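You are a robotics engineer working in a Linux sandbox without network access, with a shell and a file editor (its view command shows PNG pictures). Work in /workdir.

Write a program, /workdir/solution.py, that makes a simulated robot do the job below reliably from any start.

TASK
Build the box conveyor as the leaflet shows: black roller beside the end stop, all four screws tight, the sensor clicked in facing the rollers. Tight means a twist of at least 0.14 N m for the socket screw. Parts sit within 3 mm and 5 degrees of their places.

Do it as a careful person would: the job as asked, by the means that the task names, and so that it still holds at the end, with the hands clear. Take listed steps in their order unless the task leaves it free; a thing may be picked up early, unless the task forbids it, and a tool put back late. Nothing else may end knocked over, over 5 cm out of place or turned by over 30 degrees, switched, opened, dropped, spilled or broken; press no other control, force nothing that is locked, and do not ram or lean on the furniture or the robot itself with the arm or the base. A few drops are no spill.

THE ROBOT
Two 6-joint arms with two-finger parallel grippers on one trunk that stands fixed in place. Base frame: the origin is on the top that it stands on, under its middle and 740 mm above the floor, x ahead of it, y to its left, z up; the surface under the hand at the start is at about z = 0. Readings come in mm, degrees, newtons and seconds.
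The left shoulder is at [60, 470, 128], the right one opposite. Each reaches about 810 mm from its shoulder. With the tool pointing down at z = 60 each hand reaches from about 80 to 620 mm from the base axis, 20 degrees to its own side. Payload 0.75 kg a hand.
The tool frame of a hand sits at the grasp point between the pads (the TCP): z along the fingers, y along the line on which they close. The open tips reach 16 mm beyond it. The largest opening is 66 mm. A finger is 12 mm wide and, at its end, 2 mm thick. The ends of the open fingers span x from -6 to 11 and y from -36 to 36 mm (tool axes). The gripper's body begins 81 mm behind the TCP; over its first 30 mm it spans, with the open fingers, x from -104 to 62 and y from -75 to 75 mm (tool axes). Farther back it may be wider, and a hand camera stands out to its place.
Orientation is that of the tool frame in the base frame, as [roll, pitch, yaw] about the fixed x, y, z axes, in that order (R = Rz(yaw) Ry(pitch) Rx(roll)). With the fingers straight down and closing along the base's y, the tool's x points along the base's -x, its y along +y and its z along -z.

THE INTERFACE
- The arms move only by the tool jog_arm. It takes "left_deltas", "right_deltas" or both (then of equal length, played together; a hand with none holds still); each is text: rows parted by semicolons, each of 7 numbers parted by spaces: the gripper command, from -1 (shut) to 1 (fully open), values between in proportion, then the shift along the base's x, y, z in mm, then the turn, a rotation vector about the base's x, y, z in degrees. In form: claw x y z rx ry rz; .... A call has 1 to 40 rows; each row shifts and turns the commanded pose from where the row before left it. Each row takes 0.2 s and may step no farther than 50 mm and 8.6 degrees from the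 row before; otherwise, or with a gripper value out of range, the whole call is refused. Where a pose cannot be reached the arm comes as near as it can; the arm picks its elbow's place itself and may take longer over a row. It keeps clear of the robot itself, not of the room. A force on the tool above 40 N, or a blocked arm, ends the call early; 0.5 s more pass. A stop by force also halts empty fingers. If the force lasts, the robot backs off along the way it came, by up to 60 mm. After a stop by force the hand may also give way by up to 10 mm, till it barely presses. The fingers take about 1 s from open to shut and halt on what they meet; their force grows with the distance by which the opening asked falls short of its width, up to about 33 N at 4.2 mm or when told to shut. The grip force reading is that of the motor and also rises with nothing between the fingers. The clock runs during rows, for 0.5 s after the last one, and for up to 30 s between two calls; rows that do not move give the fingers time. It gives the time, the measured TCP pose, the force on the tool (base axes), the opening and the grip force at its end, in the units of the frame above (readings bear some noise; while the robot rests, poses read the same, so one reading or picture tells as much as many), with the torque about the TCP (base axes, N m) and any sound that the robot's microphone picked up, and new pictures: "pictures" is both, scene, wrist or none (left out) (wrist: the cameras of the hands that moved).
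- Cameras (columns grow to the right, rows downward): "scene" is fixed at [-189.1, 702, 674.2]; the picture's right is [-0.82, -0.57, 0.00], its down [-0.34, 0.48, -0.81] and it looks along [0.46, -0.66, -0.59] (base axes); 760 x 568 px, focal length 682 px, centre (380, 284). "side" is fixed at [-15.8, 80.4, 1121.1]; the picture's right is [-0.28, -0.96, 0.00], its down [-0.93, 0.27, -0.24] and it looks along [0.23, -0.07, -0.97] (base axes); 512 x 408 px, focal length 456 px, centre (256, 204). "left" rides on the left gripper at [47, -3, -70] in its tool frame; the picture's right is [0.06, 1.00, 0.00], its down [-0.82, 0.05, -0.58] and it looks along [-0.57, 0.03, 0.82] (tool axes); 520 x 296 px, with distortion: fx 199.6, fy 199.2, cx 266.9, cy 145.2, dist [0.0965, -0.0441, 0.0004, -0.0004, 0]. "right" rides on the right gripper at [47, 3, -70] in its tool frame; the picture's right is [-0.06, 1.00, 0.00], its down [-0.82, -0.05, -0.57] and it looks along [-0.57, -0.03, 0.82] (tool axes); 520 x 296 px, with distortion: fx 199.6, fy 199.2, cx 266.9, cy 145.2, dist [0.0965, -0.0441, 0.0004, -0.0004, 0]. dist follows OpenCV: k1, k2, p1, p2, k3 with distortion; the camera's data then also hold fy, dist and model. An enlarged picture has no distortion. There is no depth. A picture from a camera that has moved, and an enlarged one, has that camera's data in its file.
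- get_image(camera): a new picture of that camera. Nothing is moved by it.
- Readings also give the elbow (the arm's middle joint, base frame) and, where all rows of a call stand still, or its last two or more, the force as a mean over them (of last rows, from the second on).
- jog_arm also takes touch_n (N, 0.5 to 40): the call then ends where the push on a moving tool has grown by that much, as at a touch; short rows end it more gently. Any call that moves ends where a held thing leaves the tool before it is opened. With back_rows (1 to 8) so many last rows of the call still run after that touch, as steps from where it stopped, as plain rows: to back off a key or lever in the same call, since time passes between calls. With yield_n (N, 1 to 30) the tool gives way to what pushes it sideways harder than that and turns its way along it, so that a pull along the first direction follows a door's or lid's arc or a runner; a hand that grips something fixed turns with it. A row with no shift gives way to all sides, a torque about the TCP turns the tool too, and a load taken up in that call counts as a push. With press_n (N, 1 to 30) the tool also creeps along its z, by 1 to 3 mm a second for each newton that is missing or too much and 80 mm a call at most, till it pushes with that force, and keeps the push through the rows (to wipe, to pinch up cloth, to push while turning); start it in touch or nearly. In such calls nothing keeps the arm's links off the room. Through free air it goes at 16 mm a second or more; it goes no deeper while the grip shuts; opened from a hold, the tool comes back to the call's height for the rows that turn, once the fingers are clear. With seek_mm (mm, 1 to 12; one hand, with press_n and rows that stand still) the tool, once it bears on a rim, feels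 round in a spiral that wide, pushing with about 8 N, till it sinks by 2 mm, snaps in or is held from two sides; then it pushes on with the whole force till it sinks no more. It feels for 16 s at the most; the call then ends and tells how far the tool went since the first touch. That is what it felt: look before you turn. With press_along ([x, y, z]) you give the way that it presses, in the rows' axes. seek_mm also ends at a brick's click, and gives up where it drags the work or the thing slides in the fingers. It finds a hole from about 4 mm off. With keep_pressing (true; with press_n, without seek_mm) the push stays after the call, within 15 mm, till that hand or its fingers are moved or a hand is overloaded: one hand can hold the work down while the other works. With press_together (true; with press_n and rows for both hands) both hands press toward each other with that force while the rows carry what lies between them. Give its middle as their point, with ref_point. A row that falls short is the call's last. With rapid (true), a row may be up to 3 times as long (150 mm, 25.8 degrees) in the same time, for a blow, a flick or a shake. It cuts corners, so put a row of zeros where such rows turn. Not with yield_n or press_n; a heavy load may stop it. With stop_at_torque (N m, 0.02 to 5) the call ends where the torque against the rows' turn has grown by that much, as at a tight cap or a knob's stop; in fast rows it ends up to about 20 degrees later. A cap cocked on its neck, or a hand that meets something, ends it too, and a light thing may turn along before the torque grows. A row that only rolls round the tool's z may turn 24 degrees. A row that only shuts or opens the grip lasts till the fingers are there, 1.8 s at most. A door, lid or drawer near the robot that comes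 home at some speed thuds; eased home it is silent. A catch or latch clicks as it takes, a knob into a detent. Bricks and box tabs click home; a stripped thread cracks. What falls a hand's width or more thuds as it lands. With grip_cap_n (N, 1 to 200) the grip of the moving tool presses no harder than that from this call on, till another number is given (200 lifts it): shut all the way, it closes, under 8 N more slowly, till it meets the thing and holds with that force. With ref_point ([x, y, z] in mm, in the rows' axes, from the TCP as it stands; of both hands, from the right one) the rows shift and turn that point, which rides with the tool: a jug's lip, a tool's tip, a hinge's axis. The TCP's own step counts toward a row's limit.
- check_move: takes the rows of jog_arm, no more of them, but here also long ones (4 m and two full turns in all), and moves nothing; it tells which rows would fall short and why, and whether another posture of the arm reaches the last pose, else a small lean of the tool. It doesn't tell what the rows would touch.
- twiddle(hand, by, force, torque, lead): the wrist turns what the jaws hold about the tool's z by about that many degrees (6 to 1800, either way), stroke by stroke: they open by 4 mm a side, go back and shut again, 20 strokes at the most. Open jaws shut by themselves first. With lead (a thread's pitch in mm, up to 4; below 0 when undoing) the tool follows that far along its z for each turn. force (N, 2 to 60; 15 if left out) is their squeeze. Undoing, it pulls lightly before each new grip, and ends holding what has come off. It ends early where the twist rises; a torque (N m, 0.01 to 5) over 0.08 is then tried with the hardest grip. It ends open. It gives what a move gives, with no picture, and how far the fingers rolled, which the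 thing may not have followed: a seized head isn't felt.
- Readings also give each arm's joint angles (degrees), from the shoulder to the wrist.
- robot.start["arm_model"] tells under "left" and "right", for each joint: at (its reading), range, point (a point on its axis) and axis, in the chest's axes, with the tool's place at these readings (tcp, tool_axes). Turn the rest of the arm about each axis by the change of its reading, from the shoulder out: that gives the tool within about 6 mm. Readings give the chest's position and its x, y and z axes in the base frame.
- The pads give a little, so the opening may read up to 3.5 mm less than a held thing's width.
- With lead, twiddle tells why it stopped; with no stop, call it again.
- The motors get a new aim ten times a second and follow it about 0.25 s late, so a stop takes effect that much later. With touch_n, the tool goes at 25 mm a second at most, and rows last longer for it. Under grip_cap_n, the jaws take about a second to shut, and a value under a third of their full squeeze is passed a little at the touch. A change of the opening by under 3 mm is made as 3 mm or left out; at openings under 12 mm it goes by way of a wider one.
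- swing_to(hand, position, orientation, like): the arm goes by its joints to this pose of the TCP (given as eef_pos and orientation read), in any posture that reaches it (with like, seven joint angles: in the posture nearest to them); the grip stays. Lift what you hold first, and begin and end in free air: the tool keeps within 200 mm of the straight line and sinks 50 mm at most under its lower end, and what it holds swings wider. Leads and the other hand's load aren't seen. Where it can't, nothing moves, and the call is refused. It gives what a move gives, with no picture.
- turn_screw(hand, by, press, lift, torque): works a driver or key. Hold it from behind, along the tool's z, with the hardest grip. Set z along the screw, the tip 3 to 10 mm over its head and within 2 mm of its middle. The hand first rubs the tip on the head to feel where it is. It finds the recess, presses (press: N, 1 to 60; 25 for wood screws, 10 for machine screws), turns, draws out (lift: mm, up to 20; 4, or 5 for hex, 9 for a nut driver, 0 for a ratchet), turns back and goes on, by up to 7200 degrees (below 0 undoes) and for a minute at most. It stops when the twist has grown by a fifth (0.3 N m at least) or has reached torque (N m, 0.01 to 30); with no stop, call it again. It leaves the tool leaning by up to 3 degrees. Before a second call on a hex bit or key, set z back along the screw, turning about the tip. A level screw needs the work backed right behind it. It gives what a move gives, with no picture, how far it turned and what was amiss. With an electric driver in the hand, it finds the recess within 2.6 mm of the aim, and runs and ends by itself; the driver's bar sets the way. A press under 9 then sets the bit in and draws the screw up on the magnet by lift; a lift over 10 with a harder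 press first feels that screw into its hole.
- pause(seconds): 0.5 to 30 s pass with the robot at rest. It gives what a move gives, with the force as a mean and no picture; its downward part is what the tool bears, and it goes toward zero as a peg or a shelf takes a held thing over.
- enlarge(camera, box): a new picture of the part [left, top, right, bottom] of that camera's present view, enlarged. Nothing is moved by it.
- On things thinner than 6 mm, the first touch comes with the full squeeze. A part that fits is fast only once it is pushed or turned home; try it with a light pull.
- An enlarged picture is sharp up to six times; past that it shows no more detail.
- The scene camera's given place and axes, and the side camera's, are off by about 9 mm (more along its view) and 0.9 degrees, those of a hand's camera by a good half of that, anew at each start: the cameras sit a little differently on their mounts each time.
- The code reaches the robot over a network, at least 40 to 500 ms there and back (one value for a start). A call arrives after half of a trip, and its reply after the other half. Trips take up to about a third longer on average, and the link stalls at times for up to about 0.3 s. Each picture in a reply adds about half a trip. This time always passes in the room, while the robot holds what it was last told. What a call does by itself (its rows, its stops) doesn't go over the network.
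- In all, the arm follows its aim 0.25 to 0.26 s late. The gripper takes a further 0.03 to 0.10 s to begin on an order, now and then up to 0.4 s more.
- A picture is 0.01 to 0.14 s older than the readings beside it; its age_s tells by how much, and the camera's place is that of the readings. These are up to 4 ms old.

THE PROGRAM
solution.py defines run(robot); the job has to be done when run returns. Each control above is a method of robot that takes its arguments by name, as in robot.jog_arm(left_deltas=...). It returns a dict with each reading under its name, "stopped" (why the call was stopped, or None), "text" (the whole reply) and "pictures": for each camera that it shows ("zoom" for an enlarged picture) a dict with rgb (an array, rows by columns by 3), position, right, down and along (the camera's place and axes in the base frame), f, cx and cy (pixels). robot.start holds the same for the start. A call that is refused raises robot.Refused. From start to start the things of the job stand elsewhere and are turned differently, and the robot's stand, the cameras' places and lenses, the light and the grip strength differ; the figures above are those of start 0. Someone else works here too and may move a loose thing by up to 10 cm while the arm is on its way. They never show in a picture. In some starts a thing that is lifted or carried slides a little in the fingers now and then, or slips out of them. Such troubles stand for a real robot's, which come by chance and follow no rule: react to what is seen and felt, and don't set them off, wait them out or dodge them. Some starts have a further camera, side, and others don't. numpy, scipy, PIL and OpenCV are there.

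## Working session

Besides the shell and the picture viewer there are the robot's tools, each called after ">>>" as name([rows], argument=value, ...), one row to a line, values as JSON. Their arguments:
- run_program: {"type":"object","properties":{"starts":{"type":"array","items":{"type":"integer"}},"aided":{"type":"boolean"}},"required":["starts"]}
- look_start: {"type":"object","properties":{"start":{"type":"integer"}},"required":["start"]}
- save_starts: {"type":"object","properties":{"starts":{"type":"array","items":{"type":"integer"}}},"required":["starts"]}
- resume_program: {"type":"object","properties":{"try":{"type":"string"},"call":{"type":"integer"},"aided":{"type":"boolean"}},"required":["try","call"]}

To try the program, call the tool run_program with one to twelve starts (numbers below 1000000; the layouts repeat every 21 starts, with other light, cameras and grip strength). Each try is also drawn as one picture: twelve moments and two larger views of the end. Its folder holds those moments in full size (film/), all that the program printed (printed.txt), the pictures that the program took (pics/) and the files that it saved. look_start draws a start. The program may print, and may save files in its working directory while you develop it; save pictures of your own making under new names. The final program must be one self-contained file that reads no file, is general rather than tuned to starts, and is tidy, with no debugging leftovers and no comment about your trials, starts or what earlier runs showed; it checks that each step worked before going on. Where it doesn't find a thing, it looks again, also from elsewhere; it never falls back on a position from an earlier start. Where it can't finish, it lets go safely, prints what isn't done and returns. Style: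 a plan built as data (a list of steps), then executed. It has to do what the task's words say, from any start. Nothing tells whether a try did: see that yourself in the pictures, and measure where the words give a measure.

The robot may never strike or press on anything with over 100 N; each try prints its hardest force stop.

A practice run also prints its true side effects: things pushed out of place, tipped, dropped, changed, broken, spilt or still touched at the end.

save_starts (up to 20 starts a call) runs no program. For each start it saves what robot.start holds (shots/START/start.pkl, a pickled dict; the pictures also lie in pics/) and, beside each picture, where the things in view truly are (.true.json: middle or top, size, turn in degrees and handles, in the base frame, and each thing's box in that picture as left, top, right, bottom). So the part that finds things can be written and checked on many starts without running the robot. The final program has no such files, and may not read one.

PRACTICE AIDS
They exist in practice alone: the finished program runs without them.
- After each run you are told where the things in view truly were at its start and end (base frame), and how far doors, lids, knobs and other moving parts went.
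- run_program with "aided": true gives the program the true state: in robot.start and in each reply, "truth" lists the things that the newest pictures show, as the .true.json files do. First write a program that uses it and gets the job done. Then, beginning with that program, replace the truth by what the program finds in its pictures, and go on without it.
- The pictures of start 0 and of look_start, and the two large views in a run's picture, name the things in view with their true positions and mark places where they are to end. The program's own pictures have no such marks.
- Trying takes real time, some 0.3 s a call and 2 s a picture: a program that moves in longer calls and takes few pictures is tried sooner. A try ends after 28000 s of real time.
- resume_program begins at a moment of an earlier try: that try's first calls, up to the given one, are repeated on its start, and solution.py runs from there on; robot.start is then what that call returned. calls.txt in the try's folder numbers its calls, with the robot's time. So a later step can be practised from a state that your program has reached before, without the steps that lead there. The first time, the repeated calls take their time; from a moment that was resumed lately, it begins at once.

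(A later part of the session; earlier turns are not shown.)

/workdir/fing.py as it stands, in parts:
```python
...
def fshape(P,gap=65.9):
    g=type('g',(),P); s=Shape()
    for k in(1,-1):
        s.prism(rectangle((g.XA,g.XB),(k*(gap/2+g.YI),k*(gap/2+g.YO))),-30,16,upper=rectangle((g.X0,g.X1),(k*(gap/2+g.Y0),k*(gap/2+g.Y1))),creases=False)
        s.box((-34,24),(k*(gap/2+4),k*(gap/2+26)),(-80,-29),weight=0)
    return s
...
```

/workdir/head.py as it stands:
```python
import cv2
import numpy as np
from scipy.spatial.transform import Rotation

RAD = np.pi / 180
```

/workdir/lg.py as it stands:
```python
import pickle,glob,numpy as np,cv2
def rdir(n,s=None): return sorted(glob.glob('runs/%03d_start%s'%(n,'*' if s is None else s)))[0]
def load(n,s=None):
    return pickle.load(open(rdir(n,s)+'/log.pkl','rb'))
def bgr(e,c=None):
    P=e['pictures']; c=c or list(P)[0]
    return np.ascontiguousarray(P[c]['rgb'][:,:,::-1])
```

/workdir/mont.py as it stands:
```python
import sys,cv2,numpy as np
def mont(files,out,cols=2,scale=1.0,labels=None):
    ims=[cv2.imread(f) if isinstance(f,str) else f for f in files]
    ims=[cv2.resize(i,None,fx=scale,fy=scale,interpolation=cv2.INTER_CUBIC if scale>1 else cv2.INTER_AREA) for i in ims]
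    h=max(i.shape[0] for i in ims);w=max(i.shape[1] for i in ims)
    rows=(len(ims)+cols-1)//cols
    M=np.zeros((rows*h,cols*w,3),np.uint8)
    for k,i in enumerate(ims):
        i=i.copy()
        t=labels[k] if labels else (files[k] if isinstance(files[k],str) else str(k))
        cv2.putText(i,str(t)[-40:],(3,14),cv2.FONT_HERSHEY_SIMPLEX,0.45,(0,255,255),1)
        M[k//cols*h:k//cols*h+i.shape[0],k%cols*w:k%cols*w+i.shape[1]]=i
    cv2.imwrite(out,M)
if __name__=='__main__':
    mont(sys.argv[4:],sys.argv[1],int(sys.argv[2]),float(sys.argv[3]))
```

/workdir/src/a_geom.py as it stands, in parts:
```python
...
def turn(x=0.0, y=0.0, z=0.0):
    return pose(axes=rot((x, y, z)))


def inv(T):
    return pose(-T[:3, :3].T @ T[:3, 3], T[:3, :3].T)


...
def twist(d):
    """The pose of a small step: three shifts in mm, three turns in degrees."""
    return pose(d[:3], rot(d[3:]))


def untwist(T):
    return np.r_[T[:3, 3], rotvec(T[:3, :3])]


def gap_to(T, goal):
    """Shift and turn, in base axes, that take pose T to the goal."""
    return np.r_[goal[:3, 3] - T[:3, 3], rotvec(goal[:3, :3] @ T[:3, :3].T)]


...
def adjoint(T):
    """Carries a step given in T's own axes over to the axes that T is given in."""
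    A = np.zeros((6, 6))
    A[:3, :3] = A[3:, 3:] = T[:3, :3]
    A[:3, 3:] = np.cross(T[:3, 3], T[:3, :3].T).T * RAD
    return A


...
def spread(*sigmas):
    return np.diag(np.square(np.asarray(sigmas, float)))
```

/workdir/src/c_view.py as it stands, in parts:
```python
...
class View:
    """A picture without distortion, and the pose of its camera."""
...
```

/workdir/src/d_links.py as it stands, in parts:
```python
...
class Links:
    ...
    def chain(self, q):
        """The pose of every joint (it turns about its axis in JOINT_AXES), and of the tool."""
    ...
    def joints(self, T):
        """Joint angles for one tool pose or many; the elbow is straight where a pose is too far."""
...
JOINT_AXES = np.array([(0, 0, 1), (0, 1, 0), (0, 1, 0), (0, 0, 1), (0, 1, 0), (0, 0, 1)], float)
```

View /workdir/v/a.png

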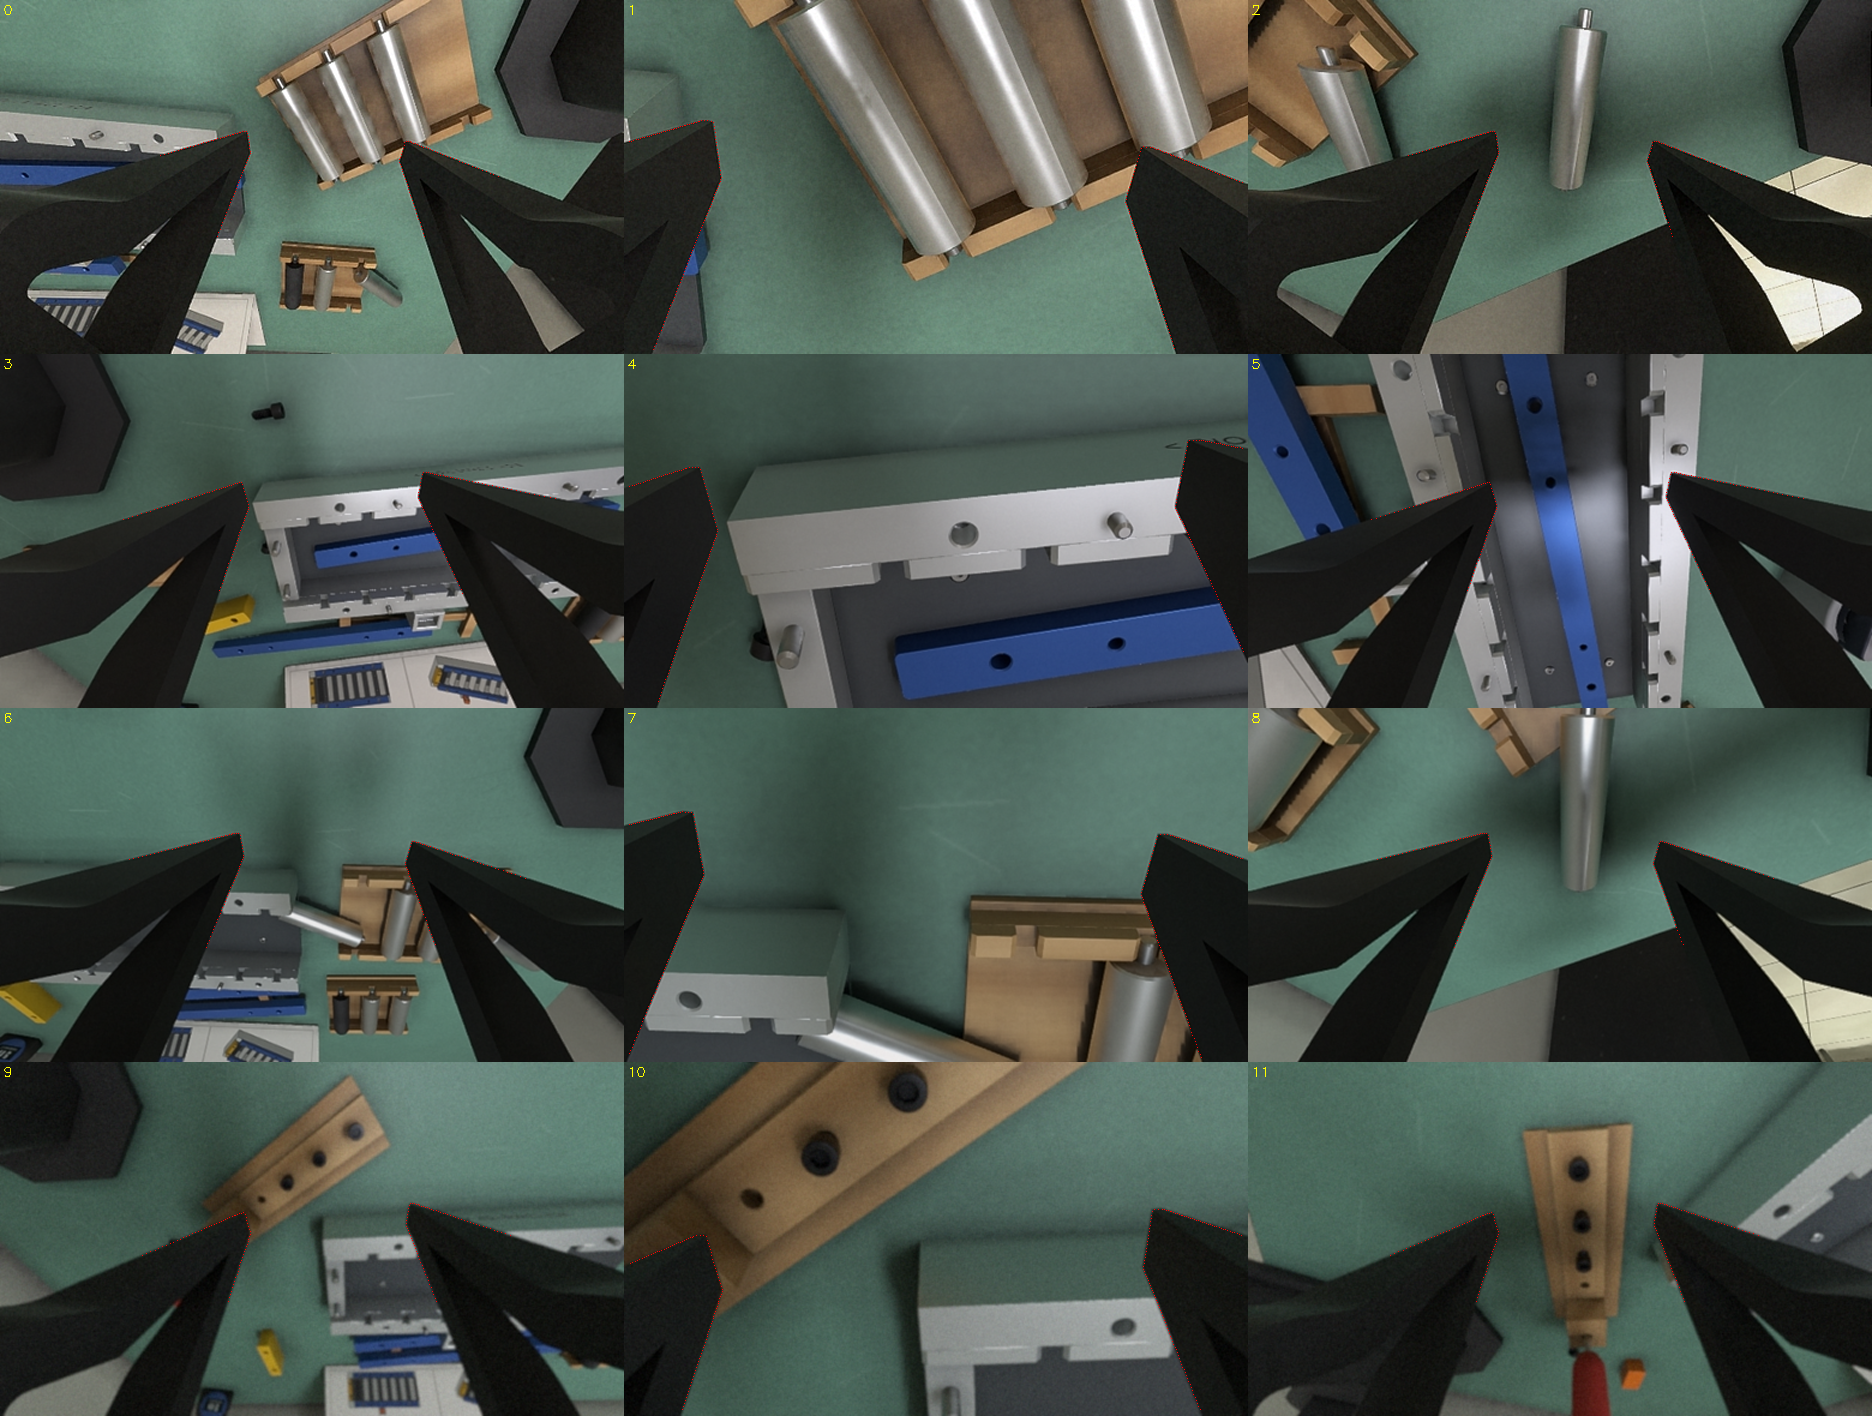

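```bash
cd /workdir && cat > src/e_calib.py <<'EOF'
# ---------------------------------------------------------------- what the readings miss


class Calibration:
    """A Kalman filter for the errors of one arm: a step at each joint, sag, and a part that holds only near by."""

    NEARBY = np.array([0.35, 0.35, 0.35, 0.1, 0.1, 0.1])

    def __init__(self, links):
        self.links = links
        sigmas = [np.r_[1.5, 1.5, 1.5, 0.5 + 1.8 * axis] for axis in JOINT_AXES]
        sigmas[0] = [8, 8, 4, 0.6, 0.6, 2.5]
        self.cover = spread(*np.ravel(sigmas), 1, 1, 1, 1, *self.NEARBY)
        self.x = np.zeros(len(self.cover))
        self.last = np.eye(4)

    def model(self, reading):
        """The true pose of the tool, and how it depends on the errors (in the tool's axes)."""
        frames, tool = self.links.chain(self.links.joints(reading))
        axes = np.einsum("jab,jb->ja", frames[:, :3, :3], JOINT_AXES)
        levers = (np.cross(tool[:3, 3] - frames[:, :3, 3], (0, 0, -1)) * axes).sum(1) / 500
        sag = np.r_[0, self.x[36:40] * levers[1:5], 0]
        T, before, bent = np.eye(4), np.eye(4), []
        for j, frame in enumerate(frames):
            T = T @ inv(before) @ frame @ turn(*JOINT_AXES[j] * sag[j]) @ twist(self.x[6 * j:6 * j + 6])
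            before = frame
            bent.append(T)
        T = T @ inv(before) @ reading @ twist(self.x[40:])
        steps = [adjoint(inv(T) @ frame) for frame in bent]
        return T, np.hstack(steps + [steps[j][:, 3:] @ JOINT_AXES[j][:, None] * levers[j] for j in range(1, 5)] + [np.eye(6)])

    def true(self, reading):
        return self.model(reading)[0]

    def reading_for(self, goal):
        reading = goal
        for _ in range(4):
            reading = reading @ inv(self.true(reading)) @ goal
        return reading

    def doubt(self, reading):
        self.travel(reading)
        H = self.model(reading)[1]
        return H @ self.cover @ H.T

    def travel(self, reading):
        way = gap_to(self.last, reading)
        keep = np.exp(-np.linalg.norm(way[:3]) / 200 - np.linalg.norm(way[3:]) / 50)
        self.x[40:] *= keep
        self.cover[40:] *= keep
        self.cover[:, 40:] *= keep
        self.cover[40:, 40:] += spread(*self.NEARBY) * (1 - keep ** 2)
        self.last = reading

    def learn(self, reading, error, information):
        """Takes in a measured error of the tool's pose (tool axes)."""
        H = self.model(reading)[1]
        noise = np.linalg.inv(information / 4 + 1e-6 * np.eye(6)) + spread(0.08, 0.08, 0.08, 0.03, 0.03, 0.03)
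        gain = self.cover @ H.T @ np.linalg.inv(H @ self.cover @ H.T + noise)
        self.x += gain @ error
        self.cover -= gain @ H @ self.cover
        self.cover = (self.cover + self.cover.T) / 2
EOF
cat > t.py <<'EOF'
from fing import *
P=dict(XA=-15.6,XB=17.8,YI=2.7,YO=17.6,X0=-2.5,X1=7.4,Y0=-.3,Y1=1.3)
for st in (0,1,6,7,11,15,17,19):
    L=load(8,st)
    for h in('left','right'):
        M=inv(tool(L[0],h))@View(L[0]['pictures'][h]).T
        E=[e for e in L if e.get('cam')==h and e['tag'] in('first','fing','fingz','close')]
        vs=[View(e['pictures']['zoom'],M) for e in E]
        for v in vs: v.blind[(200 if v.f<300 else 296):]=True
        op=[v for v,e in zip(vs,E) if e['state'][h+'_finger_gap']>65]
        cov=spread(4,4,4,.4,.4,.4); A=adjoint(M); cov=A@cov@A.T
        f=Fit(fshape(P),[v for v in op if v.f<300],np.eye(4),cov,layer='dark',widths=(14,10,6,3,2))
        f=Fit(fshape(P),op,f.T,cov,layer='dark',widths=(3,2,1.2))
        e=E[4]; g=e['state'][h+'_finger_gap']; gs=np.arange(g-3,g+3,.1)
        sc=[Fit(fshape(P,k),[vs[4]],f.T,spread(*[1e-3]*6),layer='dark',widths=(1,)).support for k in gs]
        print(st,h,untwist(inv(M)@inv(f.T)@M),'%.2f'%f.share,g,'%.1f'%(gs[np.argmax(sc)]-g),E[1]['state'][h+'_finger_gap'],E[5]['state'][h+'_finger_gap'])
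EOF
python3 t.py
```

```text
0 left [-0.89 -1.69 -1.57  0.19  0.44 -0.15] 0.88 33.0 0.7 65.9 0.0
0 right [-2.44  0.25  9.61 -0.17  0.05 -0.05] 0.87 33.0 0.6 65.9 0.0
1 left [-0.08 -0.56  5.85  0.04  0.06  0.5 ] 0.87 33.0 0.6 66.0 0.0
1 right [ 0.19 -5.27  2.06  0.46 -0.5   0.14] 0.86 33.0 0.7 66.0 0.0
6 left [-2.04  0.97 -1.39  0.09  0.2   0.21] 0.88 33.0 0.6 66.0 0.0
6 right [-4.75 -2.15 -2.37  0.38 -0.24 -0.47] 0.86 33.0 0.6 66.0 0.0
7 left [ 1.46 -3.76 -1.97  0.02  0.35  0.21] 0.88 33.0 0.6 66.0 0.0
7 right [ 3.03  0.32 -3.65  0.36  0.28 -0.22] 0.87 33.0 0.6 66.0 0.0
11 left [ 4.75  0.71 -2.16 -0.21  0.31  0.31] 0.87 33.0 0.6 66.0 0.0
11 right [ 3.16  2.25 -2.28 -0.28  0.14  0.14] 0.80 33.0 0.6 66.0 0.0
15 left [-0.73 -2.61  0.57  0.21  0.22 -0.16] 0.85 33.0 0.7 66.0 0.0
15 right [3.88 4.25 7.07 0.12 0.15 0.25] 0.81 33.0 0.6 66.0 0.0
17 left [ 1.4   1.54  0.81 -0.11  0.25  0.17] 0.88 32.9 0.7 66.1 0.0
17 right [-1.47  6.92  3.44 -0.74 -0.13 -0.46] 0.81 32.9 0.8 66.1 0.0
19 left [ 4.97 -0.29 -9.64 -0.12  0.39  0.14] 0.87 32.9 0.7 65.9 0.0
19 right [ 3.65  5.61 -2.07 -0.27  0.06 -0.2 ] 0.87 32.9 0.8 65.9 0.0
```

```bash
cd /workdir && cat > t.py <<'EOF'
from dev import *
ims=[];lab=[]
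for s in (0,1,6,7,11,15,17,19):
    L=load(8,s)
    for i,e in enumerate(L):
        if e['tag']=='closez' and ('sensor' in e['thing']['name'] or s in(0,19)) or e['tag']=='close' and e['thing']['name']=='end stop' and s<7: 
            ims.append(bgr(e)); lab.append('%d %d %s y%s t%s'%(s,i,e['thing']['centre'],e['thing']['yaw'],e['thing'].get('tilt')))
L=load(4)
ims+=[bgr(e)[:296,:520] for e in L if e['tag']=='zoom'][4:8]; lab+=['4']*4
mont(ims,'v/a.png',4,.85,labels=lab)
print([t for n,c,t in load(8,1)[0]['things'] if n in('box sensor','roller rest','rail rest','hex driver','screw holder')][:7]); print({n for n,c,t in load(8,1)[0]['things']})
EOF
python3 t.py
```

```text
[{'name': 'box sensor', 'centre': [346.0, -405.0, 11.0], 'size': [24.0, 24.0, 40.0], 'yaw': 22.0, 'tilt': 82, 'foot_top_z': [-4.0, 26.0]}, {'name': 'roller rest', 'centre': [280.0, 310.0, 14.0], 'size': [188.0, 136.0, 27.0], 'yaw': -90.0, 'tilt': 0, 'foot_top_z': [0.0, 27.0]}, {'name': 'hex driver', 'centre': [213.0, -313.0, 65.0], 'size': [29.0, 29.0, 122.0], 'yaw': -57.0, 'tilt': 0, 'foot_top_z': [4.0, 126.0]}, {'name': 'screw holder', 'centre': [171.0, -248.0, 21.0], 'size': [195.0, 68.0, 42.0], 'yaw': -57.0, 'tilt': 0, 'foot_top_z': [0.0, 42.0]}]
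{'steel roller', 'roller rest', 'guide rail', 'socket screw', 'hex driver', 'brake roller', 'box sensor', 'end stop', 'screw holder'}
```

View /workdir/v/a.png

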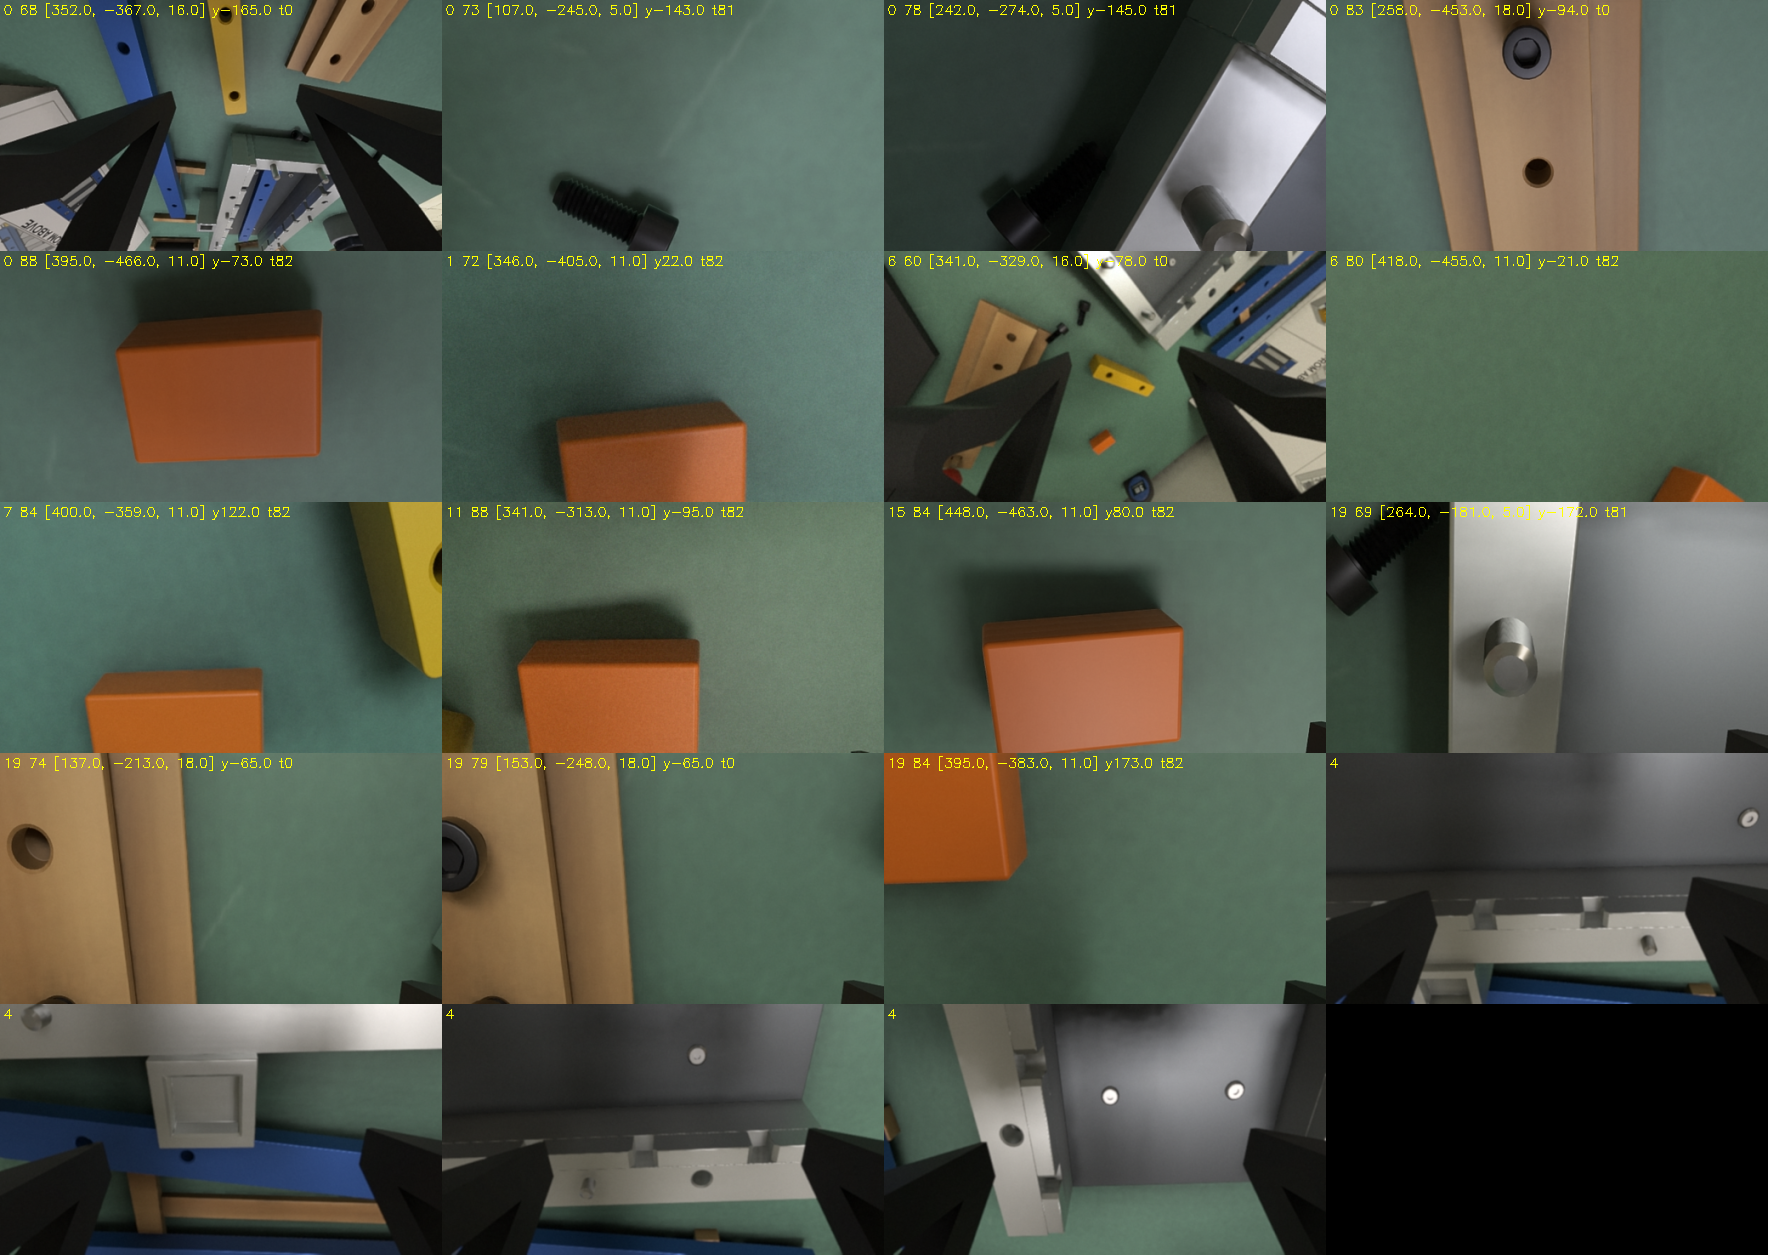

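```bash
cd /workdir && cat > t.py <<'EOF'
from dev import *
ims=[]
for st in (0,1,6,7,11,15,17,19):
    L=load(8,st)
    for h in('left','right'):
        E=[e for e in L if e.get('cam')==h and e['tag'] in('survey',)]
        for k in (0,4):
            a=E[k]['pictures']['zoom']['rgb'].astype(np.float32); a=cv2.GaussianBlur(a,(0,0),1.)
            r,g,b=np.moveaxis(a,-1,0); t=(g>1.12*r+3)&(g>b*.98)&(g>45)
            m=np.median(a[t],0); 
            if k==4:
                gr=(g>1.25*m[1])&(np.abs(r-b)<.2*g)&(r>.85*g); gr[140:]=0
                print(st,h,m,m/m[1],np.median(a[gr],0)/np.median(a[gr][:,1]) if gr.any() else '',np.percentile(a[250:,150:220],50))
            n=a/m*np.array([.68,1,.82]); s=n.mean(-1)+.1
            red=(n[...,0]-n[...,1])/s; blue=(n[...,2]-n[...,1])/s
            if st in(1,7,11,17): ims.append(np.clip(np.dstack([128+blue*300,s*100,128+red*300]),0,255).astype(np.uint8)[:170])
mont(ims,'v/a.png',4,.9)
EOF
python3 t.py
```

```text
0 left [ 95.58 122.03 107.67] [0.78 1.   0.88] [1.   1.   0.99] 38.19372
0 right [ 80.8  105.32  94.59] [0.77 1.   0.9 ] [0.99 1.   1.05] 20.80238
1 left [ 80.16 107.02  97.17] [0.75 1.   0.91] [0.97 1.   1.01] 33.371643
1 right [67.71 93.46 82.12] [0.72 1.   0.88] [0.95 1.   1.04] 19.815014
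6 left [ 92.84 121.45  98.12] [0.76 1.   0.81] [0.98 1.   0.94] 36.257256
6 right [ 78.74 102.86  80.64] [0.77 1.   0.78] [1.   1.   0.95] 33.44619
7 left [ 82.55 111.99  98.98] [0.74 1.   0.88] [0.98 1.   1.02] 23.355675
7 right [ 74.99 106.26  94.29] [0.71 1.   0.89] [0.92 1.   1.05] 18.36016
11 left [140.1  175.66 146.61] [0.8  1.   0.83] [1.   1.   0.95] 50.14525
11 right [ 94.9  122.98  97.51] [0.77 1.   0.79] [1.   1.   0.96] 34.577072
15 left [107.4  134.35 114.12] [0.8  1.   0.85] [1.02 1.   0.99] 42.76143
15 right [ 86.92 111.33  96.15] [0.78 1.   0.86] [0.99 1.   1.  ] 18.958118
17 left [ 75.   105.29  95.71] [0.71 1.   0.91] [0.94 1.   1.03] 15.954062
17 right [ 74.68 102.72  91.23] [0.73 1.   0.89] [0.95 1.   1.05] 23.469715
19 left [ 82.63 111.28  95.72] [0.74 1.   0.86] [0.97 1.   0.98] 26.915588
19 right [ 78.35 103.15  84.45] [0.76 1.   0.82] [0.98 1.   0.98] 21.588936
```

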